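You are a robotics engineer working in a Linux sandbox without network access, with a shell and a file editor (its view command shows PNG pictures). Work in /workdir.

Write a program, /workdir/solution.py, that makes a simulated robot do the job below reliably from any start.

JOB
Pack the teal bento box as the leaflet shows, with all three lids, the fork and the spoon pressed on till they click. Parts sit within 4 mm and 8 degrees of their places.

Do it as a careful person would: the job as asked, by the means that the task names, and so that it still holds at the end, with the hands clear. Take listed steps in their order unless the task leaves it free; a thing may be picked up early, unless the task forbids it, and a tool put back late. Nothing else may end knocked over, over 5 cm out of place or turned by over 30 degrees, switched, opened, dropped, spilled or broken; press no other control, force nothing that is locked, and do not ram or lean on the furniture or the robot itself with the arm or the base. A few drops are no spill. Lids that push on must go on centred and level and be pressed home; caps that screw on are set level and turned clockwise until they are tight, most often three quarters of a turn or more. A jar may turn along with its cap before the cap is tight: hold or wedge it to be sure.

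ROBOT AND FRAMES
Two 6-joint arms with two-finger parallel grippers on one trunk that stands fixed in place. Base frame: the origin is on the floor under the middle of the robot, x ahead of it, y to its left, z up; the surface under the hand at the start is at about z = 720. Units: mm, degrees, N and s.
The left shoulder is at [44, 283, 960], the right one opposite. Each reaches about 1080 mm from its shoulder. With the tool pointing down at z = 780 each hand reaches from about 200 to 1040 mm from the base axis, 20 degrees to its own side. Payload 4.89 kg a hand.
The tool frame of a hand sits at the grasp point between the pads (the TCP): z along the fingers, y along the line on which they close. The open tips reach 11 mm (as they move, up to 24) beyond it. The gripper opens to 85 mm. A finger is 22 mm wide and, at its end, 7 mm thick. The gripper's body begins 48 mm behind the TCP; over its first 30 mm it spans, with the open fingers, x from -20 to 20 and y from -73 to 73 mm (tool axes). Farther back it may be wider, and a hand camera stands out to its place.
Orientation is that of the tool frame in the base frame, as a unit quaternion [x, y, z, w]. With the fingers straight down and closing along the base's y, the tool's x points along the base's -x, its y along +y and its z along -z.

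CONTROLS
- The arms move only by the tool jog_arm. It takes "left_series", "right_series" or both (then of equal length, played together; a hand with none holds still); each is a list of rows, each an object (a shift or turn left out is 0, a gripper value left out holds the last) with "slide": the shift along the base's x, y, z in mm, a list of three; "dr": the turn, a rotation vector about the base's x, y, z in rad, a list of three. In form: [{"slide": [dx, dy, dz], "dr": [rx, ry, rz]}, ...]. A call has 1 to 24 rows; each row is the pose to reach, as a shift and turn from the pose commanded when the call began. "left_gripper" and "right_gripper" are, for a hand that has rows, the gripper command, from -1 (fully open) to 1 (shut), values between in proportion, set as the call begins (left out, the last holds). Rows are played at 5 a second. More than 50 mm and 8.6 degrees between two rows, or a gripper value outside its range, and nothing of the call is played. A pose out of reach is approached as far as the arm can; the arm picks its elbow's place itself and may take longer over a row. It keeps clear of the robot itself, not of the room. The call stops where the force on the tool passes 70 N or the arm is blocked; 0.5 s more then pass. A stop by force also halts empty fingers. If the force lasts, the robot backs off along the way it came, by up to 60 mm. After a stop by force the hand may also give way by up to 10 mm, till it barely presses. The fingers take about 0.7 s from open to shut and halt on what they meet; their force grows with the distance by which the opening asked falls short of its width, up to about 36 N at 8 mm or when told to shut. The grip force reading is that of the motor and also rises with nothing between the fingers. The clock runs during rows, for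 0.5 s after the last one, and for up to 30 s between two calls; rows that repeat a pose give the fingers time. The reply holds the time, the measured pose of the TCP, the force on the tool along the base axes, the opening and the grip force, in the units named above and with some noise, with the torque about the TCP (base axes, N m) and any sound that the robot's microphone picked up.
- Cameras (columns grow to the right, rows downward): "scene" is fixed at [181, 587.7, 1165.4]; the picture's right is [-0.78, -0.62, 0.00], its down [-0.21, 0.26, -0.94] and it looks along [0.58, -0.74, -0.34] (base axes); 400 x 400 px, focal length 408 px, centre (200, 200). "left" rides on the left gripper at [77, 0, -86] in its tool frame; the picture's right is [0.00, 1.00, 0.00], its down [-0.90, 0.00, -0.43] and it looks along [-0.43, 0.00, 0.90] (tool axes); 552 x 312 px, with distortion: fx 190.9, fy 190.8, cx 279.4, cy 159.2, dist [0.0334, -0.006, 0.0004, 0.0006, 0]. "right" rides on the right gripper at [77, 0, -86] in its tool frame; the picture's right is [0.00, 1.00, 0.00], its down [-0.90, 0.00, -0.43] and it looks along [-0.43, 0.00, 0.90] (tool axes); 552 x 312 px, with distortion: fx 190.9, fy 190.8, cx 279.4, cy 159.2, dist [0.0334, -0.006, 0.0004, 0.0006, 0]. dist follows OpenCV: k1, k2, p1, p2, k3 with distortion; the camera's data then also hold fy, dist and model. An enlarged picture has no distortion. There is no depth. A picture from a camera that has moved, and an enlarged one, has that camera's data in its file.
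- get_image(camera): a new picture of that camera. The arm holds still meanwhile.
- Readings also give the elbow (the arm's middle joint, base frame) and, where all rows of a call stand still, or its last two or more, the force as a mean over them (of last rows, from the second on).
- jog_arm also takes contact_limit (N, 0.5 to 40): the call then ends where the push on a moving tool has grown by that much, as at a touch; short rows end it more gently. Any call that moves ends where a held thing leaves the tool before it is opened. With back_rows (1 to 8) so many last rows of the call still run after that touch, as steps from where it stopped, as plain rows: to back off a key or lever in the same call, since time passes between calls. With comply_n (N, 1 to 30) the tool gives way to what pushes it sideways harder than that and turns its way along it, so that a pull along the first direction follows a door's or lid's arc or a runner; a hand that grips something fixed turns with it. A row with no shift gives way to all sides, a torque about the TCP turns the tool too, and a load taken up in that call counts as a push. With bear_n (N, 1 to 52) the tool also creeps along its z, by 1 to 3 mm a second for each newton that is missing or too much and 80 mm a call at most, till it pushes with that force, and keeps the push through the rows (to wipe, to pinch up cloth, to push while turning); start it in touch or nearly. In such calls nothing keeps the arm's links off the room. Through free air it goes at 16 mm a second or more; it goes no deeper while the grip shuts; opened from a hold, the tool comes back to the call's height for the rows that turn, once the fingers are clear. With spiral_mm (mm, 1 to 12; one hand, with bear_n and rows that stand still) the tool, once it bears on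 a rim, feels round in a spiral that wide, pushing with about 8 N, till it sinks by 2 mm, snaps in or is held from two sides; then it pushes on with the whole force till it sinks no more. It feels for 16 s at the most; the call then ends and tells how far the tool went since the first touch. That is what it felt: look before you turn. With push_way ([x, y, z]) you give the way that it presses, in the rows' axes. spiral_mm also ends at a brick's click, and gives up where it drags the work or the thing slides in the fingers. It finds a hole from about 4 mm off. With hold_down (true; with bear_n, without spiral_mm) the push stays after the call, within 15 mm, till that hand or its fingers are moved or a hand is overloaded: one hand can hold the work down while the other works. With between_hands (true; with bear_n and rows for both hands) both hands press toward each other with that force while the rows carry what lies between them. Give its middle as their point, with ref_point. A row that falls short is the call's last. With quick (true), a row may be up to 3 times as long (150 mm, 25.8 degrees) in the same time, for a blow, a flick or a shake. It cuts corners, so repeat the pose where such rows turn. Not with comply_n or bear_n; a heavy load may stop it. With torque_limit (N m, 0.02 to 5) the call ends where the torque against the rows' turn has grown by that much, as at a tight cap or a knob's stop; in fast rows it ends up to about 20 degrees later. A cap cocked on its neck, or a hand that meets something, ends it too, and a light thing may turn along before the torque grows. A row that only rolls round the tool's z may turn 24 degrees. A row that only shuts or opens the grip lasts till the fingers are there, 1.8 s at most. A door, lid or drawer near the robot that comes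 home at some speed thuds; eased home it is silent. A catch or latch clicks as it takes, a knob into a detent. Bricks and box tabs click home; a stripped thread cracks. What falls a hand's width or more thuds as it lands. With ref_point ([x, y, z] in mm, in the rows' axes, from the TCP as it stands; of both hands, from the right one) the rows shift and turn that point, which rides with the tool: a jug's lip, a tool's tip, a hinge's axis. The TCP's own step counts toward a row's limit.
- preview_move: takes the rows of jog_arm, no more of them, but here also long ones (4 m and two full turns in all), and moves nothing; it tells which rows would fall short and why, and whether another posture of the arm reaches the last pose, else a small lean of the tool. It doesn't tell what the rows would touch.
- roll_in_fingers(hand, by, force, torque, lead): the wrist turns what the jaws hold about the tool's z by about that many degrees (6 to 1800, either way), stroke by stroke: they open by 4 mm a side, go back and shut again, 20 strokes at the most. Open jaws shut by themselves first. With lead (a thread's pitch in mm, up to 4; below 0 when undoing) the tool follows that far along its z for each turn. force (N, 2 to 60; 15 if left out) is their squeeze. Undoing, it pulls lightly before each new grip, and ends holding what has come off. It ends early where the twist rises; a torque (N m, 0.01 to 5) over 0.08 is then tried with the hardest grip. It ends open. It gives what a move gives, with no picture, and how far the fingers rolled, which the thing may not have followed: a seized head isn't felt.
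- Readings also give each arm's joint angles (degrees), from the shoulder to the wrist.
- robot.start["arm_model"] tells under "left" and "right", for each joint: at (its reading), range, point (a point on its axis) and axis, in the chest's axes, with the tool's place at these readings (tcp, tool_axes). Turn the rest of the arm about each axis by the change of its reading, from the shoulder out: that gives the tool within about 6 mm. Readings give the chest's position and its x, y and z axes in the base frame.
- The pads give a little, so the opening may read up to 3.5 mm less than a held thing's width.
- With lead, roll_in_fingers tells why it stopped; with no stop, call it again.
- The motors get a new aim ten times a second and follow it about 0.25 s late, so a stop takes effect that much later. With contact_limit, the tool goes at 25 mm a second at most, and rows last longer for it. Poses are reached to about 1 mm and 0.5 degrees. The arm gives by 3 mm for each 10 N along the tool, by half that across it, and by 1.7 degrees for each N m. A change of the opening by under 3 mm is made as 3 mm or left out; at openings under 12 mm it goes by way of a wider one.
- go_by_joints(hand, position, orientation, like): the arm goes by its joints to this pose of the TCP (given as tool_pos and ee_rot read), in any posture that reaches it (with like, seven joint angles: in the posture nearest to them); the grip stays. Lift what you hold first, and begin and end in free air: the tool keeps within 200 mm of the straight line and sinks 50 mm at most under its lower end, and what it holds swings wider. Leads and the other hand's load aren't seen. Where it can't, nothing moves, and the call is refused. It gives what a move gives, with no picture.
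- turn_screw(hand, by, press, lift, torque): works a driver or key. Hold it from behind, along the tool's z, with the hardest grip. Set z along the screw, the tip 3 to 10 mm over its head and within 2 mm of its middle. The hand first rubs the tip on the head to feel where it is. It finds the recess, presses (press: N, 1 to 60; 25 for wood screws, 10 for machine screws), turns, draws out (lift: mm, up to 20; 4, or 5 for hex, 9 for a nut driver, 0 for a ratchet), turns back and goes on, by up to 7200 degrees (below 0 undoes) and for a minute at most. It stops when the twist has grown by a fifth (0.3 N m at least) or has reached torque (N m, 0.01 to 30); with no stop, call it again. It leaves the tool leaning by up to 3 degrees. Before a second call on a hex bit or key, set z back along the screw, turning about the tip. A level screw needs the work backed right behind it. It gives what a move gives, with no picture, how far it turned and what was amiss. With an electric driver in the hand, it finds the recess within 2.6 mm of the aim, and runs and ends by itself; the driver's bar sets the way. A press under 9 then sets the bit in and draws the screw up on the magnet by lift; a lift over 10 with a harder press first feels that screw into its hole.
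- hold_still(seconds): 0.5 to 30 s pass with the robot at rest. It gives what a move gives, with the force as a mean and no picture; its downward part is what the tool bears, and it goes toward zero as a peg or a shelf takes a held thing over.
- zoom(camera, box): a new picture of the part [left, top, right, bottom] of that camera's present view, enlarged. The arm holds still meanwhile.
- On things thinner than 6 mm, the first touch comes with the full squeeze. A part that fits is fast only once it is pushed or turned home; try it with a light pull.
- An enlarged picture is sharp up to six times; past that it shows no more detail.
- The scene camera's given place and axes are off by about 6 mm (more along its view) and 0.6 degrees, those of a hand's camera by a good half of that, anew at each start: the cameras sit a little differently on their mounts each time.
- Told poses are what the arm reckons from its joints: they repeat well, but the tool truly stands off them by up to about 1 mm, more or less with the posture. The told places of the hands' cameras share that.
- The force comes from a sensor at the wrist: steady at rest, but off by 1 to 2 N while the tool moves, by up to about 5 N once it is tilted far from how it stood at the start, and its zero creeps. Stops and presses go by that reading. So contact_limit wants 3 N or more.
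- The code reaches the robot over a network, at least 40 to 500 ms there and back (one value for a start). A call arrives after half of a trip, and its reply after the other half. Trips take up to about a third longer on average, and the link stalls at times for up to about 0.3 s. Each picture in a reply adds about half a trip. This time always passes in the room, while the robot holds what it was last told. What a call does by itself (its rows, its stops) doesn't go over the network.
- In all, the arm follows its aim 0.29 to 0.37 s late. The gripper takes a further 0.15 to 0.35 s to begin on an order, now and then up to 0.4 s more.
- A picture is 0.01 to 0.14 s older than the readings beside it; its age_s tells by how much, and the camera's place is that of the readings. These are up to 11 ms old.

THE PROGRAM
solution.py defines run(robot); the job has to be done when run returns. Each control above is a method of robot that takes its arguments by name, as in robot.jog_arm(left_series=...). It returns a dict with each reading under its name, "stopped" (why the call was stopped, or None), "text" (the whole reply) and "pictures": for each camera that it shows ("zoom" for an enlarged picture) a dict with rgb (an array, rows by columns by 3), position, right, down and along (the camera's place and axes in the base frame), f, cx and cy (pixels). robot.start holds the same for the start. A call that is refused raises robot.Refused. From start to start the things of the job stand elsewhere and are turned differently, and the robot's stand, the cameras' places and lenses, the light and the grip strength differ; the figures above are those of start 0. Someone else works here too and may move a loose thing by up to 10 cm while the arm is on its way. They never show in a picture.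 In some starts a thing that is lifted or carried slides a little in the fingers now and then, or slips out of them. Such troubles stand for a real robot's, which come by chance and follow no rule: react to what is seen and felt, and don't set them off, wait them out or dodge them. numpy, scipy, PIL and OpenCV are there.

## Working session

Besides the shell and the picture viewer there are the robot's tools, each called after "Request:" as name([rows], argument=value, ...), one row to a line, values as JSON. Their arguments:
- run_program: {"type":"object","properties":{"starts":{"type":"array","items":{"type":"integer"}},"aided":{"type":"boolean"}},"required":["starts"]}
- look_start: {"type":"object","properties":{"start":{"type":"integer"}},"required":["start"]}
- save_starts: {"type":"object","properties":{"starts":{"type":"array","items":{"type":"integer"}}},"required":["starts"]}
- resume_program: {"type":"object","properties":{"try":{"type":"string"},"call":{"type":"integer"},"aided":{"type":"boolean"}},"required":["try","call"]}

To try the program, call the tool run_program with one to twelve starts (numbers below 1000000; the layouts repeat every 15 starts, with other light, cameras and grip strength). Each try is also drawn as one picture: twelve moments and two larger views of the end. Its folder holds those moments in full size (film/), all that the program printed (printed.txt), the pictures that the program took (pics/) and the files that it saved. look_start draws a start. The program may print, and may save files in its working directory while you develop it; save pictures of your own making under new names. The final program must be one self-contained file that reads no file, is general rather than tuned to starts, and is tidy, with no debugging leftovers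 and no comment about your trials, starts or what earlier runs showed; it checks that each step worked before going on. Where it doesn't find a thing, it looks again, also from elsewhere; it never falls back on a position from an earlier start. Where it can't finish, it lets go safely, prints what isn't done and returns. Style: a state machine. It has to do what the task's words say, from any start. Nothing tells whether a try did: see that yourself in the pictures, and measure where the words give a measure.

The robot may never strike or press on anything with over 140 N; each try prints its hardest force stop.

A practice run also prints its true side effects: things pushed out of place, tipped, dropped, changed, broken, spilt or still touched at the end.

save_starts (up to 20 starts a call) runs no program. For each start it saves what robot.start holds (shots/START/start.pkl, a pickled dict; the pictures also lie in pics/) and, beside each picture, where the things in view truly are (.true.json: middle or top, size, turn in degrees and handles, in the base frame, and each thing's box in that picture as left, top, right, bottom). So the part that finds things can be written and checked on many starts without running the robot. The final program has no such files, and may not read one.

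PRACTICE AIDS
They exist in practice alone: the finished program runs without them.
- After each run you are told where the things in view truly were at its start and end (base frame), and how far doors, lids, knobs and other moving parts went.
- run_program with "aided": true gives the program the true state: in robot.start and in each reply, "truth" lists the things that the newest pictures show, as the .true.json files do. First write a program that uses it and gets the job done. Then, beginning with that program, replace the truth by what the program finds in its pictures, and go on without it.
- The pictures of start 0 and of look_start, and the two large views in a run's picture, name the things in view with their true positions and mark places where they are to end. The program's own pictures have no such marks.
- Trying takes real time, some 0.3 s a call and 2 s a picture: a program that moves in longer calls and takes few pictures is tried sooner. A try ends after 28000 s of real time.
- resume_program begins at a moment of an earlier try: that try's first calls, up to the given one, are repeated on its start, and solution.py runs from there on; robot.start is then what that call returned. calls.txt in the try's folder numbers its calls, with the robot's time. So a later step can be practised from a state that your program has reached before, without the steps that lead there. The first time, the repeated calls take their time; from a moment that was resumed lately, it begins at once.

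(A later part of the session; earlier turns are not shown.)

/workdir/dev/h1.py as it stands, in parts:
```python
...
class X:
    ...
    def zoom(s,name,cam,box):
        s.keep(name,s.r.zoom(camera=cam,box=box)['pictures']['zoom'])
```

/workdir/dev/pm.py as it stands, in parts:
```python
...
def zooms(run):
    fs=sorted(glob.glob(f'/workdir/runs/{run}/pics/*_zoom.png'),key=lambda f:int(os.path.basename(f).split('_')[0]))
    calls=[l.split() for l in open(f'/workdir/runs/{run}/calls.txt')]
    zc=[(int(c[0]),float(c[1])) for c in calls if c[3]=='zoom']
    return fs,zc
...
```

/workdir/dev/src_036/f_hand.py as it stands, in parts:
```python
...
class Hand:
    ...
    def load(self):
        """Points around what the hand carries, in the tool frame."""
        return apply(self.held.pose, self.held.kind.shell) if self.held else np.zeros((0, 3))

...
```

```bash
cd /workdir && cat src/h_task.py
```

```text
# ---------------------------------------------------------------------------------------------
# The job
# ---------------------------------------------------------------------------------------------

@dataclass(eq=False)
class Step:
    """One part's place, given in the frame of the box or of the part of the `base` step.

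    The part meets its seat `entry` mm above its place, and the jaws let go of it `short` mm above
    it. If it is then too high or has yet to click, the shut fingers press on its `spot` with `force`.
    """
    name: str
    kind: Kind
    offset: np.ndarray
    entry: float
    base: "Step" = None
    short: float = 0.0
    spot: tuple = None
    force: float = 15.0
    clicks: bool = False
    thing: Thing = None
    clicked: bool = False
    tries: int = 0
    fumbles: int = 0
    misses: int = 0
    pushes: int = 0
    leeway: float = 0.0


def leaflet_steps():
    """The steps in the leaflet's order. The back of the box is +x, and its left is +y."""
    def seated(name, kind, x, y):
        return Step(name, kind, shift(x * SEAT_X, y * SEAT_Y, FLOOR), 5)

    dividers = [Step(name + " divider", DIVIDER, shift(0, y * SLOT_Y, FLOOR), 36, spot=(0, 0, 36))
                for name, y in (("right", -1), ("left", 1))]
    pots = [seated("pepper pot", PEPPER_POT, 1, -1), seated("tofu pot", TOFU_POT, -1, -1)]
    lids = [Step(one.name + "'s lid", POT_LID, shift(z=22), 6.5, one, 0, (0, 0, 9.5), 35, True) for one in pots]
    cups = [seated("carrot cup", CARROT_CUP, 1, 0), seated("broccoli cup", BROCCOLI_CUP, -1, 0)]
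    wraps = [seated("back wrap", WRAP, 1, 1), seated("front wrap", WRAP, -1, 1)]
    picks = [Step(one.name + "'s pick", PICK, shift(z=4.2), 21, one, 8, (0, 0, 35), 5) for one in wraps]
    lid = Step("big lid", BIG_LID, shift(z=42.7) @ turn("z", 90), 5.5, None, 0, (0, 0, 35), 38, True)
    ice = Step("ice pack", ICE_PACK, shift(0, -TRAY_Y, 11), 6, lid)
    cutlery = [Step(kind.name, kind, shift(-1, y, 15), 10, lid, 0, (14, 0, 9.2), 35, True)
               for kind, y in ((FORK, FORK_Y), (SPOON, SPOON_Y))]
    return dividers + pots + lids + cups + wraps + picks + [lid, ice] + cutlery


SEARCH_ORDER = (BIG_LID, ICE_PACK, POT_LID, SPOON, CARROT_CUP, BROCCOLI_CUP, FORK, PEPPER_POT, TOFU_POT, DIVIDER,
                WRAP, PICK)
SURVEY_TARGETS = ((70, 110), (50, 340), (-160, 340), (-160, 110))
SURVEY_EYES = ((0, 0, 390), (-120, 60, 330), (40, -110, 330), (-60, -40, 460))
# Where a part that does not enter its seat is tried next: along the pads, and the way they close.
RETRY_SHIFTS = ((0, 0), (0, 0), (0, 1.2), (0, -1.2), (1.3, 0.5), (-1.3, -0.5), (-0.5, 2.2), (0.5, -2.2))
PICK_RETRY_SHIFTS = ((0, 0), (1.5, 0), (-1.5, 0), (0, 1.3), (0, -1.3))
# From this cost on a part counts as hemmed in.
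HARD = 20
# How far from its place the box may be slid for a while.
SLIDES = (25, 45, 70)
# How much nearer to the leaflet the hand may go each time that no way to a part is found.
LEEWAY = 15.0
MOST_TRIES, MOST_MISSES, MOST_SETBACKS, MOST_SLIDES, MOST_TROUBLES = 24, 3, 9, 10, 60


class Packer:
    """The state machine. Each state is a method that returns the next state, or None at the end.

    choose, plan, sight, grasp, carry, set_down, release, check, judge and press put one part in its place.
    survey, examine, make_room, push, slide_box, hand_over, put_aside and recover deal with parts gone astray.
    inspect looks over the box before it is shut, at the end and whenever something has been `upset`.
    """

    def __init__(self, robot):
        self.robot = robot
        self.hands = {side: Hand(robot, name) for side, name in ((1, "left"), (-1, "right"))}
        self.hand = self.hands[-1]
        self.steps, self.things = leaflet_steps(), []
        self.blanks = {kind: [] for kind in SEARCH_ORDER}
        self.box = self.step = self.thing = self.move = self.examined = None
        self.surveys = self.troubles = self.setbacks = self.misses = self.presses = self.slides = 0
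        self.inspected = self.upset = False
        self.chance = np.random.default_rng(0)

    def run(self):
        state = self.seek_box
        while state is not None and self.troubles < MOST_TROUBLES + 7:
            try:
                state = state()
            except Exception as trouble:
                print("Trouble:", trouble)
                self.troubles += 1
                state = self.recover if self.troubles < MOST_TROUBLES + 5 else self.finish
            for hand in self.hands.values():
                if hand.heard_click and self.step:
                    self.step.clicked = True
                hand.heard_click = False
        undone = [step.name for step in self.steps if step.thing is None]
        print("Not done: " + ", ".join(undone) if undone else "The box is packed.")

    # What the states share

    def terrain(self, *without):
        return Terrain(self.hand.board, self.box, [thing for thing in self.things if thing not in without])

    def elbow_room(self, *without):
        """The terrain for planning where the hand is to feel its way. At need that is closer to the leaflet."""
        return Terrain(self.hand.board, self.box, [thing for thing in self.things if thing not in without], self.step.leeway)

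    def others_than(self, thing):
        return [other for other in self.things if other is not thing and not other.vague]

    def next_step(self):
        return next((step for step in self.steps if step.thing is None), None)

    def home_of(self, step):
        return (step.base.thing.pose if step.base else self.box) @ step.offset

    def levels(self):
        """The heights that loose things rest on: the table, the board and the cutlery rests."""
        return [self.hand.board[2, 3] + level for level in (TABLE_Z - BOARD_Z, 0, 8)]

    def over_box(self, thing):
        return bool(np.all(np.abs(apply(inverse(self.box), thing.middle)[:2]) < (85, 120)))

    def wanted(self):
        """The parts to be moved next: those that lie loose in or on the box, else those that the step calls for."""
        loose = [thing for thing in self.things if not thing.packed]
        return ([thing for thing in loose if self.over_box(thing)]
                or [thing for thing in loose if thing.kind is self.step.kind])

    def box_top(self):
        """The big lid once it is on, else the box itself."""
        return next((thing for thing in self.things if thing.packed and thing.kind is BIG_LID), Thing(OPEN_BOX, self.box))

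    def box_astray(self):
        return apart(self.box, self.hand.board) > 15

    def box_stands_at(self, pose):
        """Takes the box to stand at the pose, and what is packed to have gone along with it."""
        pose = shift(*pose[:2, 3], self.box[2, 3]) @ turn("z", heading(pose))
        change, self.box = pose @ inverse(self.box), pose
        for thing in self.things:
            if thing.packed:
                thing.pose = change @ thing.pose
        return change

    def follow_box(self, views):
        """Finds out whether the box has been pushed, and returns the change. Once it is shut, its lid tells."""
        lid = self.box_top()
        if lid.kind is OPEN_BOX:
            return self.box_stands_at(measure_box(self.box, views))
        found = fit(BIG_LID.outline, lid.pose, views, (8, 8, 0, 0, 0, 4), 8)
        return self.box_stands_at(found.pose @ inverse(lid.pose) @ self.box if found.match > 0.55 else self.box)

    def follow(self, thing, views):
        """Finds out whether a loose thing has been nudged."""
        terrain = self.terrain(thing, self.thing)
        found = fit(thing.kind.outline, thing.pose, views, (10, 10, 0, 0, 0, 10), 12, terrain)
        if found.match > 0.6 and found.shown > 0.5:
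            thing.pose = found.pose

    def errors_of(self, thing, step):
        """How far the thing is beside and above the step's place, and how far it is turned from it."""
        home = self.home_of(step)
        off = apply(inverse(home), thing.middle) - thing.kind.middle
        turned = min(np.linalg.norm(turn_between(pose, thing.pose)) for pose in alike(thing.kind, [home]))
        return math.hypot(*off[:2]), off[2], lean(thing.pose) if thing.kind.turns is ROUND else math.degrees(turned)

    def unpack(self, thing):
        """Counts the thing, and what sits on it, as loose again and in need of a new look."""
        for step in self.steps:
            if step.thing and (step.thing is thing or step.base and step.base.thing is None):
                step.thing.packed, step.thing.vague, step.thing = False, True, None

    def park(self, hand):
        home = shift(430, 450 * hand.side, 1030) @ DOWN
        if distance(hand.pose, home) > 20:
            hand.travel(home, self.terrain())

    def reckon_for(self, hand):
        """Makes that hand the working one, and tells all poses as its joints would."""
        change, self.hand = hand.board @ inverse(self.hand.board), hand
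        self.box = change @ self.box
        for thing in self.things:
            thing.pose = change @ thing.pose
        for move in filter(None, (self.move, self.move and self.move.onward)):
            move.place = change @ move.place

    def use(self, side):
        """Goes on with that side's hand, the other being out of its way."""
        self.park(self.hands[-side])
        self.reckon_for(self.hands[side])

    def look_over(self, tool, points, terrain, opening=None, sides=(1, 0)):
        """Pictures of the points from over the tool pose (0) and from a little to its side (1)."""
        hand, views = self.hand, []
        inward = np.sign(tool[:3, 1] @ (SHOULDER * (1, hand.side, 1) - tool[:3, 3]))
        away = (50 * inward * tool[:3, 1] - 25 * tool[:3, 0]) * (1, 1, 0) + 20 * UP
        for share in sides:
            over = hand.above(shift(*(share * away)) @ tool, terrain, opening or hand.width)
            hand.travel(over if hand.held else hand.drawn_back(over, points), terrain, opening)
            views.append(hand.look_at(np.vstack([points, apply(hand.pose, hand.load)])))
        return views

    def look_around(self, spot, radius):
        """Pictures from four sides of all within the radius of the spot."""
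        self.use(1 if spot[1] > -40 else -1)
        terrain, views = self.terrain(), []
        for x, y in ((-1, -1), (-1, 1), (1, 1), (1, -1)):
            self.hand.peer(spot + (165 + radius / 2) * np.array([0.3 * x, 0.3 * y, 1]), spot, terrain)
            views.append(self.hand.look_at(spot + np.vstack([circle(radius, -15), circle(radius, 15)])))
        return views

    def begin(self, thing, move):
        """Takes a planned move in hand."""
        self.thing, self.move, thing.vague = thing, move, False
        self.setbacks = self.misses = self.presses = 0
        self.use(move.side)
        return self.grasp if thing is self.examined else self.sight

    # Getting to know the table

    def seek_box(self):
        for hand in self.hands.values():
            hand.slide(shift(430, 450 * hand.side, 1030) @ DOWN, 40, opening=FULLY_OPEN)
        for x, y in product((640, 520, 740), (-80, 150, -300)):
            self.hand.slide(self.hand.within_reach(shift(x, y, 1080) @ DOWN, 20), 40)
            box = find_box(self.hand.picture(60, 60, 500, 309))
            if box is not None:
                self.box = self.hands[1].board = self.hands[-1].board = box
                return self.calibrate_cameras
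        print("The teal box is not in sight.")
        return None

    def calibrate_cameras(self):
        for side in (-1, 1):
            self.use(side)
            hand, terrain, views = self.hand, self.terrain(), []
            for (x, y, z), roll, opening in (((-90, 0, 290), 0, 85), ((0, 90, 300), -80, 70), ((-60, 30, 420), 0, 55),
                                             ((-40, -60, 290), 80, 40), ((30, 20, 330), 155, 25)):
                hand.peer(self.box[:3, 3] + (x, y * side, z), self.box[:3, 3] + 40 * UP, terrain, roll * side, opening)
                views.append(hand.picture(130, 80, 430, 250))
            mount, found = calibrate(views, self.box)
            if found.match < 0.6:
                raise Blocked("the box's outline does not fit the pictures")
            hand.mount, hand.board, self.box = mount, found.pose, found.pose
        return self.survey

    def survey(self):
        """Looks over the whole table for the loose parts, each time from other places."""
        views = []
        for side in (self.hand.side, -self.hand.side):
            self.use(side)
            hand, terrain = self.hand, self.terrain()
            for x, y in SURVEY_TARGETS:
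                target = apply(hand.board, (x, y * side, 0))
                hand.peer(target + np.multiply(SURVEY_EYES[self.surveys % len(SURVEY_EYES)], (1, side, 1)), target, terrain)
                views.append(hand.picture(135, 78, 425, 242))
        self.follow_box(views)
        known = [thing for thing in self.others_than(None) if thing.packed or still_there(thing, views, self.terrain(thing))]
        table = TableMap(views, self.hand.board, self.box, known)
        needed = [step.kind for step in self.steps]
        for kind in SEARCH_ORDER:
            if table.count(kind) < needed.count(kind):
                table.find(kind, needed.count(kind) - table.count(kind))
        for kind, blanks in self.blanks.items():
            if table.count(kind) < needed.count(kind):
                if not (table.find(kind, 1, kind is not DIVIDER, blanks) or table.guess(kind, blanks)):
                    blanks.clear()
        for thing in table.things if self.surveys else ():
            same = [old for old in self.things if old.kind is thing.kind and np.linalg.norm(old.middle - thing.middle) < 7]
            thing.pose, thing.vague = (same[0].pose, same[0].vague) if same else (thing.pose, True)
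        self.things, self.surveys = table.things, self.surveys + 1
        return self.choose

    def examine(self):
        """Finds out how a part lies that has been moved or has fallen."""
        thing = self.thing
        views = self.look_around(thing.middle, thing.kind.radius + 35)
        others = self.others_than(thing)
        for other in others:
            if not other.packed and np.linalg.norm(other.middle - thing.middle) < thing.kind.radius + 35:
                self.follow(other, views)
        views = [without_lookalikes(view, thing.kind, others, True) for view in views]
        homes = [self.home_of(self.step)] if thing.kind is self.step.kind else []
        hints = [home for home in homes if np.linalg.norm(apply(home, thing.kind.middle) - thing.middle) < 25]
        terrain = Terrain(self.hand.board, self.box, others)
        found = search_pose(thing.kind, thing.middle, views, terrain, self.levels(), hints)
        if found is None:
            self.blanks[thing.kind].append(thing.middle)
            self.things.remove(thing)
            return self.survey
        thing.pose, thing.vague, thing.afar, self.examined, self.presses = found.pose, False, False, thing, 0
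< truncated lines 296-435 >
...eld, free, length = self.hand, self.hand.held.pose, self.hand.force, self.move.place[:3, 0]
        square = shift(z=RIM - FLOOR - 4) @ tool
        askew = max((square @ held @ turn("z", about) @ inverse(held) for about in (22, -22)),
                    key=lambda pose: min(spare_reach(hand.side, pose), ROLL_LIMIT - abs(roll_of(hand.side, pose))))
        hand.slide(shift(z=9) @ askew)
        if hand.feel_to(askew) > 3:
            raise self.miss("met something on its way down")
        hand.play(rows_between(askew, square, 9) + [square])
        push = (hand.force - free) @ length
        return shift(*(0.7 * np.sign(push) * (abs(push) > 1.5) * length)) @ shift(*(hand.pose - square)[:2, 3]) @ tool

    def release(self):
        hand, thing = self.hand, self.thing
        thing.pose = hand.pose @ hand.held.pose
        room = rate_poses(hand.side, hand.pose[None], self.move.width + LEAVING_GAP, self.terrain(thing))[1][0]
        hand.let_go(jaw_opening(self.move.width + LEAVING_GAP + max(room, 0)))
        hand.rise(HOVER)
        return self.check

    def check(self):
        """Measures the part where it was let go. A doubtful result calls for a look from all sides."""
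        hand, thing = self.hand, self.thing
        views = self.look_over(shift(z=-HOVER) @ hand.pose, apply(thing.pose, 1.2 * thing.kind.shell), self.terrain(),
                               jaw_opening(thing.kind.rests[0].holds[0].width + 36), (0, 1))
        if thing.kind is PICK:
            wraps = [other for other in self.others_than(thing) if other.kind is WRAP and other.packed]
            views = [without_lookalikes(view, PICK, wraps, True) for view in views]
        levels = self.levels() if self.move and self.move.staged else [self.home_of(self.step)[2, 3]]
        found = measure(thing.kind, thing.pose, views, self.terrain(thing), levels)
        strayed = math.hypot(*(apply(found.pose, thing.kind.middle) - thing.middle)[:2]) > 3
        if not believable(thing.kind, found, views, self.terrain(thing)) or (strayed and found.match < 0.65):
            thing.vague = True
            return self.examine
        thing.pose, self.examined = found.pose, thing
        return self.judge

    def judge(self):
        """Decides from the part's measured pose whether it is home, is to be pressed or is to be taken up again."""
        thing, step = self.thing, self.step
        if thing.kind is not step.kind:
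            return self.choose
        aside, high, turned = self.errors_of(thing, step)
        if thing.kind is BIG_LID and step.clicked and abs(high) < 3.5 and turned < 45 and lean(thing.pose) < 3:
            self.box_stands_at(thing.pose @ inverse(step.offset))
            aside = turned = 0
        if step.clicks and step.clicked:
            home = aside < 8 and abs(high) < 6 and turned < 10
        else:
            home = math.hypot(aside, high) < 3.2 and high < 2.5 and turned < (10 if thing.kind is PICK else 5)
            home &= not step.clicks or (self.presses == 2 and step.tries > 4)
        if home:
            step.thing, thing.packed = thing, True
            self.upset |= aside > 1.5 and not (step.base or self.inspected)
        elif step.spot and self.presses < 2 and aside < 3 and -4 < high < step.entry + 2 and turned < 10:
            return self.press
        elif self.over_box(thing):
            self.upset = not self.inspected
        return self.choose

    def press(self):
        """Presses the part home with the shut fingers."""
        thing, step = self.thing, self.step
        depth = max(self.errors_of(thing, step)[1], 0)
        for side in (self.hand.side, -self.hand.side):
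            self.use(side)
            tool = plan_press(apply(thing.pose, step.spot) - depth * UP, side, self.terrain(thing))
            if tool is not None:
                hand, self.presses, self.inspected = self.hand, self.presses + 1, False
                self.move = self.examined = None
                hand.travel(hand.above(shift(z=depth) @ tool, self.terrain(), 0), self.terrain(), 0)
                hand.feel_to(shift(z=depth + 3) @ tool)
                thing.pose = shift(z=np.clip(hand.push_down(tool, step.force), 0, depth) - depth) @ thing.pose
                hand.rise(HOVER)
                return self.check
        return self.choose

    # Putting things right

    def hand_over(self):
        """The other hand takes the part over, coming in along its own fingers."""
        giver, taker, thing, move = self.hand, self.hands[-self.hand.side], self.thing, self.move
        terrain, opening = self.terrain(thing), jaw_opening(move.onward.width + PASSING_GAP)
        giver.travel(move.place @ inverse(giver.held.pose), terrain)
        thing.pose = giver.pose @ giver.held.pose
        self.reckon_for(taker)
        try:
            tool = thing.pose @ move.onward.grasp
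            taker.travel(tool @ shift(z=-100), terrain, opening)
            taker.slide(tool @ shift(z=-30))
            taken = taker.feel_to(tool) < 3 and taker.take(thing, move.onward, 3.5)
        finally:
            if taker.held:
                self.move, idle, opening = move.onward, giver, jaw_opening(move.width + PASSING_GAP)
            else:
                self.reckon_for(giver)
                idle = taker
            idle.let_go(opening)
            idle.slide(idle.pose @ shift(z=-100))
            self.park(idle)
        if not taken:
            raise Blocked("the other hand did not get hold of the " + thing.kind.name)
        return self.carry

    def make_room(self):
        """Frees a part that is hard to get at: the box or the neighbours in its way are moved, or it is pushed."""
        thing, step = self.thing, self.step
        easier = min(taking_cost(thing.kind, thing.pose, self.elbow_room(thing)) - 3, HARD)
        if thing in self.beside_box(self.box, 45):
            places = [shift(*way) @ self.hand.board for far in SLIDES for way in circle(far, 0, 8)]
            costs = [self.cost_with_box_at(place, thing) if self.clear_for_box(place) else np.inf for place in places]
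            for index in np.argsort(costs + np.repeat(SLIDES, 8) / 8):
                if costs[index] < easier and self.plan_box(places[index]):
                    return self.slide_box
        blocking = self.in_the_way(easier)
        push = None if blocking else self.next_push()
        if push and push.cost < easier and step.pushes < 2 + step.fumbles:
            self.move = push
            return self.push
        for other in blocking or ([] if self.move else self.neighbours(25)):
            move = other.shifts < 2 and plan_aside(other.kind, other.pose, self.terrain(other))
            if move:
                self.unpack(other)
                other.shifts += 1
                return self.begin(other, move)
        push = self.next_push() if blocking else push
        if self.move and not (push and step.fumbles > 2 + 2 * step.pushes):
            return self.begin(thing, self.move)
        if push is None or push.cost == np.inf:
            step.leeway = min(step.leeway + LEEWAY, 3 * LEEWAY)
        self.move, thing.vague = push, push is None
        return self.push if push else self.survey

    def next_push(self):
        """A push for the part, or None. If pushes fail, they begin ever nearer, and last on it unless it would dent."""
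        thing, terrain, best = self.thing, self.elbow_room(self.thing), None
        for run_up in np.roll(RUN_UPS, -max(self.step.pushes - 1, 0)):
            crowded = self.elbow_room() if run_up > 5 or thing.kind is WRAP else terrain
            best = cheapest([best, plan_push(thing.kind, thing.pose, run_up, terrain, crowded, self.chance)])
            if best and best.cost < np.inf:
                break
        return best

    def neighbours(self, reach):
        """The things within reach of the part that can be moved, the nearest first."""
        thing = self.thing
        fast = [step.base.thing for step in self.steps if step.base and step.thing]
        fast += [step.thing for step in self.steps if step.clicks or step.kind is DIVIDER]
        gaps = {other: cdist(apply(thing.pose, thing.kind.skin), apply(other.pose, other.kind.skin)).min()
                for other in self.others_than(thing) if other not in fast and (self.over_box(thing) or not other.packed)}
        return sorted((other for other in gaps if gaps[other] < reach), key=gaps.get)

    def in_the_way(self, easier):
        """The neighbours without which it costs less than `easier` to take the part."""
        def cost_without(others):
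            return taking_cost(self.thing.kind, self.thing.pose, self.elbow_room(self.thing, *others))

        near = self.neighbours(60)
        for other in near[::-1]:
            rest = [one for one in near if one is not other]
            near = rest if cost_without(rest) < easier else near
        return near if cost_without(near) < easier else []

    def beside_box(self, place, reach):
        """The loose things outside the box that it would come within reach of at the place."""
        limits = OPEN_BOX.points[:, :2].max(axis=0) + reach
        return [thing for thing in self.things if not thing.packed and not self.over_box(thing)
                and np.any(np.all(np.abs(apply(inverse(place) @ thing.pose, thing.kind.skin)[:, :2]) < limits, axis=1))]

    def cost_with_box_at(self, place, thing):
        others = [Thing(other.kind, place @ inverse(self.box) @ other.pose) if other.packed else other
                  for other in self.things if other is not thing]
        leeway = self.step.leeway if self.step else 0.0
        return taking_cost(thing.kind, thing.pose, Terrain(self.hand.board, place, others, leeway))

    def clear_for_box(self, place):
        """Whether the box would stay on the board at the place, and meet no loose thing or fixture there."""
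        x, y, _ = apply(inverse(self.hand.board), place[:3, 3])
        return self.slides < MOST_SLIDES and -50 < x < 42 and abs(y) < 90 and not self.beside_box(place, 5)

    def plan_box(self, place):
        """Plans the move that slides the box to the place; tells whether there is one."""
        top = self.box_top()
        terrain = Terrain(self.hand.board, shift(z=-RIM) @ self.box, [thing for thing in self.things if thing is not top])
        move = self.clear_for_box(place) and plan_slide(top, place @ inverse(self.box) @ top.pose, terrain)
        self.move = move or self.move
        return bool(move)

    def slide_box(self):
        """Takes the box by a wall or by its lid's handle and slides it along the board."""
        self.use(self.move.side)
        hand, move, top = self.hand, self.move, self.box_top()
        opening = jaw_opening(move.width + TAKING_GAP + move.room)
        self.slides, self.examined = self.slides + 1, None
        for thing in self.beside_box(self.box, 6):
            thing.vague = True
        try:
            if hand.come_down(top.pose @ move.grasp, self.terrain(), opening) and hand.take(top, move):
                start = hand.pose
                hand.slide(move.place @ inverse(top.pose) @ start, 4.0, contact_limit=20)
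                self.box_stands_at(hand.pose @ inverse(start) @ self.box)
        finally:
            hand.let_go(opening)
        hand.rise(HOVER)
        return self.inspect

    def push(self):
        """Comes down beside the part, or as far down its edge as the fingers get, and pushes it along."""
        self.use(self.move.side)
        hand, thing, move, terrain = self.hand, self.thing, self.move, self.terrain()
        tool, way = thing.pose @ move.grasp, (move.place - thing.pose)[:3, 3]
        self.step.pushes += 1
        self.examined, self.inspected, self.upset, thing.vague = None, False, True, True
        hand.travel(hand.above(tool, terrain, move.width), terrain, move.width)
        if hand.feel_to(shift(z=-move.sink) @ tool) < 2 + move.sink + move.room:
            start = hand.pose
            hand.play(rows_between(start, shift(*way) @ start, 12), contact_limit=8)
            thing.pose = shift(*(0.6 * distance(start, hand.pose) * unit(way))) @ thing.pose
            hand.slide(shift(*(-3 * unit(way))) @ hand.pose)
        hand.rise(HOVER)
        return self.examine

    def put_aside(self):
        """Brings the held part to a free spot, so that it can be taken anew."""
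        hand, kind, terrain = self.hand, self.thing.kind, self.terrain(self.thing)
        as_held = [replace(self.move, cost=0, grasp=inverse(hand.held.pose), staged=True, onward=None)]
        for pose, height in product([rest.pose for rest in kind.rests] + [hand.pose @ hand.held.pose], (0, 4)):
            spots = [shift(z=height) @ spot for spot in staging_places(kind, pose, terrain)]
            move = spots and plan_setting(as_held, alike(kind, spots), terrain)
            if move:
                self.move = move
                return self.carry
        hand.feel_to(shift(z=-120) @ hand.pose)
        return self.release

    def still_held(self):
        """Whether the hand has its part. A soft one is pinched too lightly to be felt for sure, so it is looked for."""
        hand, held = self.hand, self.hand.held
        if held is None or hand.grips(held.kind, self.move.width):
            return held is not None
        if not held.kind.give:
            return False
        view = hand.look_at(apply(hand.pose, hand.load))
        return measure_held(held.kind, held.pose, self.move.width, view, self.others_than(self.thing)).match > 0.55

    def recover(self):
        """Draws the hand back. What it still holds is tried again or put aside; else the table is surveyed anew."""
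        if not all(hand.mount.any() for hand in self.hands.values()):
            return self.seek_box if self.troubles < 8 else None
        self.upset = True
        hand = self.hand
        hand.play([hand.pose] * 2)
        self.setbacks += 1
        if hand.held and self.setbacks > MOST_SETBACKS + 4:
            hand.feel_to(shift(z=-120) @ hand.pose)
            return self.release
        hand.rise(HOVER / 2 if hand.held else HOVER)
        if self.still_held():
            hopeful = self.misses < MOST_MISSES and self.setbacks < MOST_SETBACKS and self.troubles < MOST_TROUBLES
            return self.carry if hopeful else self.put_aside
        if hand.held:
            hand.let_go(jaw_opening(self.move.width + TAKING_GAP + 4))
        if self.thing in self.things and not self.thing.packed:
            self.things.remove(self.thing)
        return self.survey if self.troubles < MOST_TROUBLES else self.finish

    def finish(self):
        """Sets down whatever is still held, and draws both hands clear."""
        for hand in self.hands.values():
            if hand.held:
                hand.feel_to(shift(z=-120) @ hand.pose)
                hand.let_go(jaw_opening(hand.width + TAKING_GAP))
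                hand.rise(HOVER)
            self.park(hand)
        return None


def run(robot):
    Packer(robot).run()
```

```bash
cd /workdir && python dev/pm.py 037_start412 39-56 4
```

```text
(no output)
```

View /tmp/m.png

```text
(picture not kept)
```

```bash
cd /workdir && sed -n 294,440p src/h_task.py
```

```text
            return self.survey
        thing.pose, thing.vague, thing.afar, self.examined, self.presses = found.pose, False, False, thing, 0
        return self.judge

    def inspect(self):
        """Makes sure that what has been packed is still in its place, and the box too, unless it hems a part in there."""
        views = self.look_around(self.box[:3, 3] + 35 * UP, 135)
        self.follow_box(views)
        for step in self.steps:
            if step.thing and not still_there(step.thing, views, self.terrain(step.thing)):
                self.unpack(step.thing)
        self.inspected, self.upset = True, False
        home = self.hand.board
        if self.box_astray() and not any(
                thing.vague or self.cost_with_box_at(home, thing) > self.cost_with_box_at(self.box, thing) + 3
                for thing in self.beside_box(home, 45)) and self.plan_box(home):
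            return self.slide_box
        pending = self.step and self.step is self.next_step() and self.examined and self.examined is self.thing
        return self.judge if pending else self.choose

    # Packing one part

    def choose(self):
        """Takes the next step in hand, and sees to it that all is known that it needs."""
        step = self.step = self.next_step()
        if step is None:
            return self.finish if self.inspected else self.inspect
        if step.tries >= MOST_TRIES or self.troubles >= MOST_TROUBLES:
            return self.finish
        wanted = self.wanted()
        self.thing = max(wanted, key=lambda thing: (thing.vague, thing.kind is step.kind), default=None)
        due = self.upset or not self.inspected and (step.kind is BIG_LID or self.box_astray())
        if wanted and not self.thing.vague and due:
            return self.inspect
        step.tries += 1
        return self.survey if not wanted else self.examine if self.thing.vague else self.plan

    def plan(self):
        """Picks the part, the hand and the grasp. A part that cannot go to its place is first brought into the open."""
        step, wanted = self.step, self.wanted()
        place = self.home_of(step) @ shift(z=step.short)
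        moves = {thing: plan_move(thing.kind, thing.pose, place, self.elbow_room(thing))
                 for thing in wanted if thing.kind is step.kind}
        if not any(moves.values()):
            moves = {thing: plan_aside(thing.kind, thing.pose, self.elbow_room(thing)) for thing in wanted
                     if self.over_box(thing) or room_around(thing.kind, thing.pose, self.terrain(thing)).min() < 40}
        self.move = cheapest(moves.values())
        if self.move:
            self.thing = next(thing for thing in moves if moves[thing] is self.move)
        easy = self.move and self.move.room > 1.5 and not step.fumbles
        if self.thing.afar and not (easy and self.move.cost < HARD):
            return self.examine
        return self.begin(self.thing, self.move) if easy else self.make_room

    def sight(self):
        """Measures the part from close by."""
        thing, move = self.thing, self.move
        views = self.look_over(thing.pose @ move.grasp, apply(thing.pose, 1.2 * thing.kind.shell), self.terrain(),
                               jaw_opening(move.width + 36))
        terrain = self.terrain(thing)
        found = measure(thing.kind, thing.pose, views, terrain, self.levels())
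        if not believable(thing.kind, found, views, terrain):
            self.things.remove(thing)
            return self.survey
        if wrong_way_up(thing.kind, found.pose, views):
            return self.examine
        before, thing.pose, thing.afar = thing.pose @ move.grasp, found.pose, False
        tools = np.array([before, thing.pose @ move.grasp])
        cost, room = rate_poses(move.side, tools, move.width + TAKING_GAP, self.elbow_room(thing))
        move.room, self.examined = room[1], thing
        return self.grasp if cost[1] < cost[0] + 6 else self.choose

    def grasp(self):
        hand, thing, move = self.hand, self.thing, self.move
        tool, opening = thing.pose @ move.grasp, jaw_opening(move.width + TAKING_GAP + move.room)
        self.examined, self.inspected, self.step.clicked = None, False, False
        if not (hand.come_down(tool, self.terrain(), opening, move.sink) and hand.take(thing, move)):
            self.step.fumbles += 1
            raise Blocked("the fingers did not get hold of the " + thing.kind.name)
        if self.over_box(thing):
            hand.rise(70)
        return self.carry

    def carry(self):
        """Brings the part over its place, and measures both it and what it goes onto."""
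        hand, thing, move, held = self.hand, self.thing, self.move, self.hand.held
        terrain = self.terrain(thing)
        around = apply(move.place, 1.3 * thing.kind.shell)
        for side in (0, 1):
            view, = self.look_over(move.place @ inverse(held.pose), around, terrain, sides=(side,))
            found = measure_held(thing.kind, held.pose, move.width, view, self.others_than(thing))
            if found.match > (0.5 if side else 0.7):
                held.pose = found.pose
                break
        if found.match < 0.3 and not hand.grips(thing.kind, move.width):
            raise Blocked("the " + thing.kind.name + " is no longer in the hand")
        if move.onward:
            return self.hand_over
        base = self.step.base and self.step.base.thing
        if base and base.kind is not BIG_LID and not move.staged:
            for solid in thing.kind.solids:
                view.hide(apply(view.tool @ held.pose, solid), 2.0)
            found = fit(base.kind.outline, base.pose, [view], (1, 1, 0, 0, 0, 0.3), 2.4, self.terrain(thing, base))
            if found.match > 0.6 and found.shown > 0.2:
                move.place, base.pose = found.pose @ inverse(base.pose) @ move.place, found.pose
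        as_held = [replace(move, cost=0, grasp=inverse(held.pose))]
        setting = (plan_setting(as_held, [move.place], terrain)
                   or plan_setting(as_held, alike(thing.kind, [move.place]), terrain))
        slip = move.grasp @ held.pose
        if setting is None and (np.linalg.norm(apply(slip, thing.kind.middle) - thing.kind.middle) > 6 or lean(slip) > 8):
            self.setbacks += 3
            raise Blocked("the " + thing.kind.name + " has slid too far in the fingers")
        self.move = setting or move
        return self.set_down

    def set_down(self):
        """Lowers the part into its seat."""
        hand, step, kind, staged = self.hand, self.step, self.thing.kind, self.move.staged
        terrain = self.terrain(self.thing)
        tool, shifts = self.move.place @ inverse(hand.held.pose), PICK_RETRY_SHIFTS if kind is PICK else RETRY_SHIFTS
        along, across = shifts[0 if staged else step.misses % len(shifts)]
        tool = shift(*(along * np.cross(tool[:3, 1], UP) + across * tool[:3, 1])[:2]) @ tool
        hand.travel(hand.above(tool, terrain, hand.width), terrain)
        if kind is DIVIDER and not staged:
            tool = self.thread_in(tool)
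        elif hand.feel_to(shift(z=3 if staged else 3 + step.entry - step.short) @ tool) > (8 if staged else 3):
            raise self.miss("met something on its way down")
        gently = staged or kind.give or kind is PICK
        high = hand.push_down(tool, 5 if gently else 8, not gently)
        if high > min(0.75 * (step.entry - step.short), 4 if kind is PICK else np.inf) and not (staged or hand.heard_click):
            raise self.miss("did not enter its seat")
        return self.release

    def miss(self, how):
        """Counts a miss. A divider may have swung in the fingers then, which the camera, seeing it edge on, cannot tell."""
        self.step.misses += not self.move.staged
        self.misses += MOST_MISSES if self.thing.kind is DIVIDER else 1
        return Blocked("the " + self.thing.kind.name + " " + how)

    def thread_in(self, tool):
        """A divider is nearly as long as the box is wide: it passes the rim askew and is then turned square."""
        hand, held, free, length = self.hand, self.hand.held.pose, self.hand.force, self.move.place[:3, 0]
        square = shift(z=RIM - FLOOR - 4) @ tool
        askew = max((square @ held @ turn("z", about) @ inverse(held) for about in (22, -22)),
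                    key=lambda pose: min(spare_reach(hand.side, pose), ROLL_LIMIT - abs(roll_of(hand.side, pose))))
        hand.slide(shift(z=9) @ askew)
        if hand.feel_to(askew) > 3:
```

```bash
cd /workdir && ls runs/037_start412; sed -n 126,160p runs/037_start412/calls.txt | cut -c1-330
```

```text
calls.txt
film
film.png
pics
printed.txt
solution.py
126 283.4 s zoom
127 285.3 s jog_arm
128 285.5 s zoom
129 287.7 s jog_arm
130 290.0 s jog_arm
131 292.3 s jog_arm
132 296.0 s jog_arm
133 296.3 s zoom
134 298.0 s jog_arm
135 300.8 s jog_arm
136 302.1 s jog_arm
137 303.5 s jog_arm
138 305.4 s jog_arm
139 305.7 s zoom
140 307.5 s jog_arm
141 310.2 s jog_arm
142 311.5 s jog_arm
143 312.9 s jog_arm
144 314.8 s jog_arm
145 315.1 s zoom
146 316.9 s jog_arm
147 319.8 s jog_arm
148 321.1 s jog_arm
149 322.6 s jog_arm
150 325.9 s jog_arm
151 326.2 s zoom
152 327.9 s jog_arm
153 331.0 s jog_arm
154 332.7 s jog_arm
155 334.8 s jog_arm
156 336.4 s jog_arm
157 337.9 s jog_arm
158 338.2 s zoom
159 340.1 s jog_arm
160 340.4 s zoom
```

```bash
cd /workdir && python dev/pm.py 037_start412 11-14,57-67 4; grep -n "def staging_places" -A42 src/*.py | cut -d- -f3- | head -120
```

```text
src/e_plan.py:349:def staging_places(kind, pose, terrain):
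    """Poses on free spots of the board in which the thing lies as it does in the given pose."""
    lopsided = kind.turns is not ROUND or 10 < lean(pose) < 170
    rests = [turn("z", about) @ kind.settled(pose) for about in (range(0, 360, 45) if lopsided else (0,))]
    (front, back), (right, left) = BOARD
    edge = min(kind.radius + 10, 65)
    grid = block(np.arange(front + edge, back - edge, 12), np.arange(right + edge, left - edge, 12), (0,))
    grid = apply(terrain.board, grid[np.any(np.abs(grid[:, :2]) > OPEN_BOX.points[:, :2].max(axis=0) + edge, axis=1)])
    toward_edge = np.maximum(terrain.board[0, 3] + front + ROLLING_WAY - grid[:, 0], 0)
    places, remoteness = [], 0.005 * np.abs(grid[:, 1]) + 0.03 * toward_edge
    for rest in rests:
        footprint = np.unique((apply(rest, kind.shell) * (1, 1, 0)).round(1), axis=0)
        room = terrain.room(np.insert(grid[:, None] + footprint + 10 * UP, 3, 8, axis=2), 30.0).min(axis=1)
        for _ in range(3 if lopsided else 6):
            if room.max() > 0:
                spot = grid[np.argmax(room - remoteness)]
                places.append(shift(*spot) @ rest)
                room[np.linalg.norm(grid - spot, axis=1) < 90] = 0
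    return places


def alike(kind, places):
    return [place @ turn("z", about) for place in places for about in kind.turns]


def plan_staged(kind, pose, spots, terrain):
    """The best move of a thing to one of the free spots, where it is let go as low as the fingers allow; or None."""
    for height in (0, 3, 6, 11):
        move = cheapest(plan_direct(kind, pose, alike(kind, [shift(z=height) @ spot]), terrain) for spot in spots)
        if move:
            return replace(move, staged=True)
    return None


def plan_aside(kind, pose, terrain):
    """The best move of a thing to any free spot, where it lies as it does now; or None."""
    spots = [spot for spot in staging_places(kind, resting_frame(kind, pose)[0].pose, terrain) if distance(spot, pose) > 60]
    return plan_staged(kind, pose, spots[::1 + len(spots) // 9], terrain)


def plan_tipped(kind, pose, terrain):
    """The best move that lays a round thing where it can be stood up, or a lid so that it topples upright; or None."""
    spots = [spot for spot in staging_places(kind, turn("y", 72) if kind is POT_LID else LYING, terrain) if kind is POT_LID
```

View /tmp/m.png

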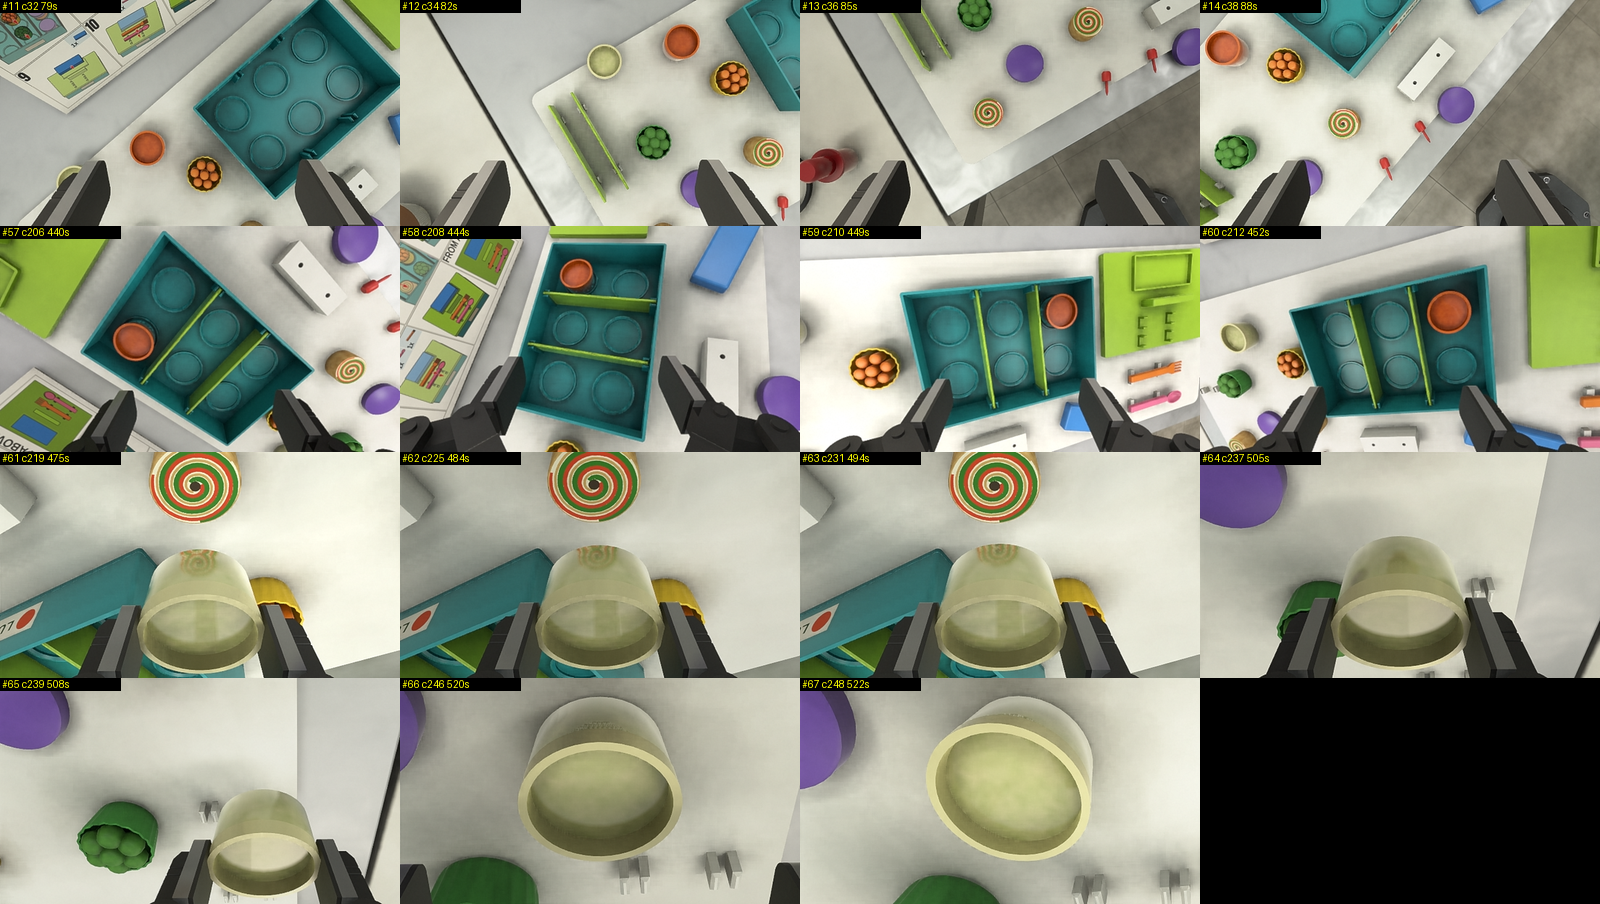

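```bash
cd /workdir && cat > /tmp/a.py <<'E'
import sys,json,numpy as np
sys.path.insert(0,'/workdir/dev'); import pm
fs,zc=pm.zooms('037_start412')
print(json.load(open(fs[41][:-4]+'.json')))
for i in (39,40,41,42,43,44,45,51,52,53,54,61,62,63,64,66):
    j=json.load(open(fs[i][:-4]+'.json'))
    print(i,np.round(j['position'],1),np.round(j['right'],2),np.round(j['down'],2),np.round(j['along'],2))
E
python /tmp/a.py; grep -n "def feel_to" -A28 src/*.py | cut -d- -f3-; cat dev/build.sh; ls dev
```

```text
{'position': [720.8, 85.2, 878.1], 'right': [0.5313, 0.8471, 0.007], 'down': [0.5504, -0.3514, 0.7573], 'along': [0.644, -0.3985, -0.6531], 'f': 432.1, 'cx': 276.0, 'cy': 174.4, 'age_s': 0.094}
39 [921.2 224.6 859. ] [0.05 1.   0.  ] [ 0.63 -0.03  0.77] [ 0.77 -0.04 -0.64]
40 [897.3 176.4 840.4] [ 0.05  1.   -0.01] [ 0.64 -0.03  0.77] [ 0.77 -0.04 -0.64]
41 [720.8  85.2 878.1] [0.53 0.85 0.01] [ 0.55 -0.35  0.76] [ 0.64 -0.4  -0.65]
42 [720.1  85.9 877. ] [0.54 0.84 0.01] [ 0.54 -0.36  0.76] [ 0.65 -0.41 -0.65]
43 [718.   87.  873.7] [0.53 0.85 0.01] [ 0.52 -0.34  0.78] [ 0.67 -0.41 -0.62]
44 [843.4 136.3 862.5] [0.22 0.98 0.01] [ 0.6  -0.14  0.79] [ 0.77 -0.16 -0.61]
45 [842.3 136.7 839.5] [0.22 0.98 0.01] [ 0.6  -0.14  0.79] [ 0.77 -0.16 -0.61]
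51 [728.9  81.5 878.1] [0.54 0.84 0.01] [ 0.63 -0.4   0.66] [ 0.56 -0.35 -0.75]
52 [728.7  82.7 878. ] [ 0.54  0.84 -0.  ] [ 0.63 -0.41  0.66] [ 0.56 -0.36 -0.75]
53 [727.8  82.8 879.3] [ 0.54  0.84 -0.  ] [ 0.63 -0.4   0.66] [ 0.56 -0.36 -0.75]
54 [856.8 134.7 879.6] [0.23 0.97 0.01] [ 0.73 -0.17  0.66] [ 0.65 -0.15 -0.75]
61 [725.9  76.5 890.2] [0.49 0.87 0.  ] [ 0.65 -0.37  0.67] [ 0.58 -0.32 -0.75]
62 [728.2  75.7 892.1] [0.49 0.87 0.  ] [ 0.67 -0.38  0.64] [ 0.56 -0.31 -0.76]
63 [724.3  76.7 895.1] [0.49 0.87 0.01] [ 0.66 -0.38  0.65] [ 0.57 -0.31 -0.76]
64 [711.  227.6 883.6] [ 0.08  1.   -0.  ] [ 0.76 -0.06  0.65] [ 0.64 -0.05 -0.76]
66 [710.9 226.9 861.4] [0.08 1.   0.01] [ 0.76 -0.06  0.64] [ 0.64 -0.05 -0.77]
src/f_hand.py:132:    def feel_to(self, goal, *stops):
        """Goes by the stops to the goal, unless it touches something; returns how far short of the goal it ended."""
        self.play(self.path_through([self.pose, *stops, goal], 5.0) + [goal], contact_limit=6)
        return distance(self.pose, goal)

    def come_down(self, tool, terrain, opening, sink=0.0):
        """Goes over and down to the tool pose, the last stretch square to the jaws; tells whether it got there.

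        It goes on by `sink` unless it touches the ground.
        """
        near = shift(*(25 * unit(UP - tool[2, 1] * tool[:3, 1]))) @ tool
        self.travel(self.above(shift(*(near - tool)[:2, 3]) @ tool, terrain, opening), terrain, opening)
        return self.feel_to(shift(z=-sink) @ tool, near) < 3 + sink

    def push_down(self, goal, force, firm=True):
        """Pushes slowly to the goal, if firm on against it, with that force; returns how far above it it ended."""
        beyond = shift(z=(-0.6 * force - 3) * firm) @ goal
        step = max(0.8, distance(self.pose, beyond) / 22.5)
        self.play(straight_path(self.side, self.pose, beyond, step)[:24], contact_limit=force)
        return self.pose[2, 3] - goal[2, 3]

    def rise(self, height):
        stopped = self.slide(self.within_reach(shift(z=height) @ self.pose), 20.0)
        if stopped:
            raise Blocked(stopped)

    def peer(self, eye, target, terrain, roll=None, opening=FULLY_OPEN):
        """Brings the camera to look at the target from the eye, or from as near it as the arm gets."""
        roll = roll_of(self.side, self.pose) if roll is None else roll
#!/bin/bash
cd /workdir; cat src/[a-y]_*.py > solution.py
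[ "$1" = final ] || cat dev/dbg.py $1 >> solution.py
python -m py_compile solution.py && wc -l solution.py; rm -rf __pycache__
audit.py
build.sh
colors.py
dbg.py
ed.py
final_035.py
final_037.py
final_before_wrap.py
g1.py
g2.py
g3.py
g4.py
g5.py
g6.py
g7.py
g8.py
h0.py
h1.py
leaf.py
leaf2.py
lg.sh
lib.py
m1.py
m2.py
m3.py
m4.py
m5.py
m6.py
mont.py
ortho.py
pickcases.pkl
pm.py
rp.py
src_019
src_020
src_023
src_024
src_025
src_026
src_027
src_028
src_029
src_030
src_031
src_034
src_035
src_036
t1.py
t10.py
t11.py
t12.py
t13.py
t14.py
t15.py
t16.py
t17.py
t18.py
t19.py
t2.py
t20.py
t21.py
t22.py
t23.py
t24.py
t3.py
t4.py
t5.py
t6.py
t7.py
t8.py
t9.py
tilts.py
vf.py
x_drop.py
x_grip.py
x_leaf.py
x_miss.py
x_stop.py
```

```bash
cd /workdir && cat > solution.py <<'E'
import numpy as np
def run(robot):
    s = robot.start
    print(s["text"][:900])
    r = robot.hold_still(seconds=0.5)
    print(r["left_tool_pos"], r["left_ee_rot"], r["left_contact_force"], r["left_torque"], r["left_grip_width"])
    r = robot.get_image(camera="left")
    for t in r.get("truth", []):
        print(str(t)[:170])
    robot.zoom(camera="left", box=[130, 100, 430, 300])
    robot.get_image(camera="scene")
E
```

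```text
(no output)
```

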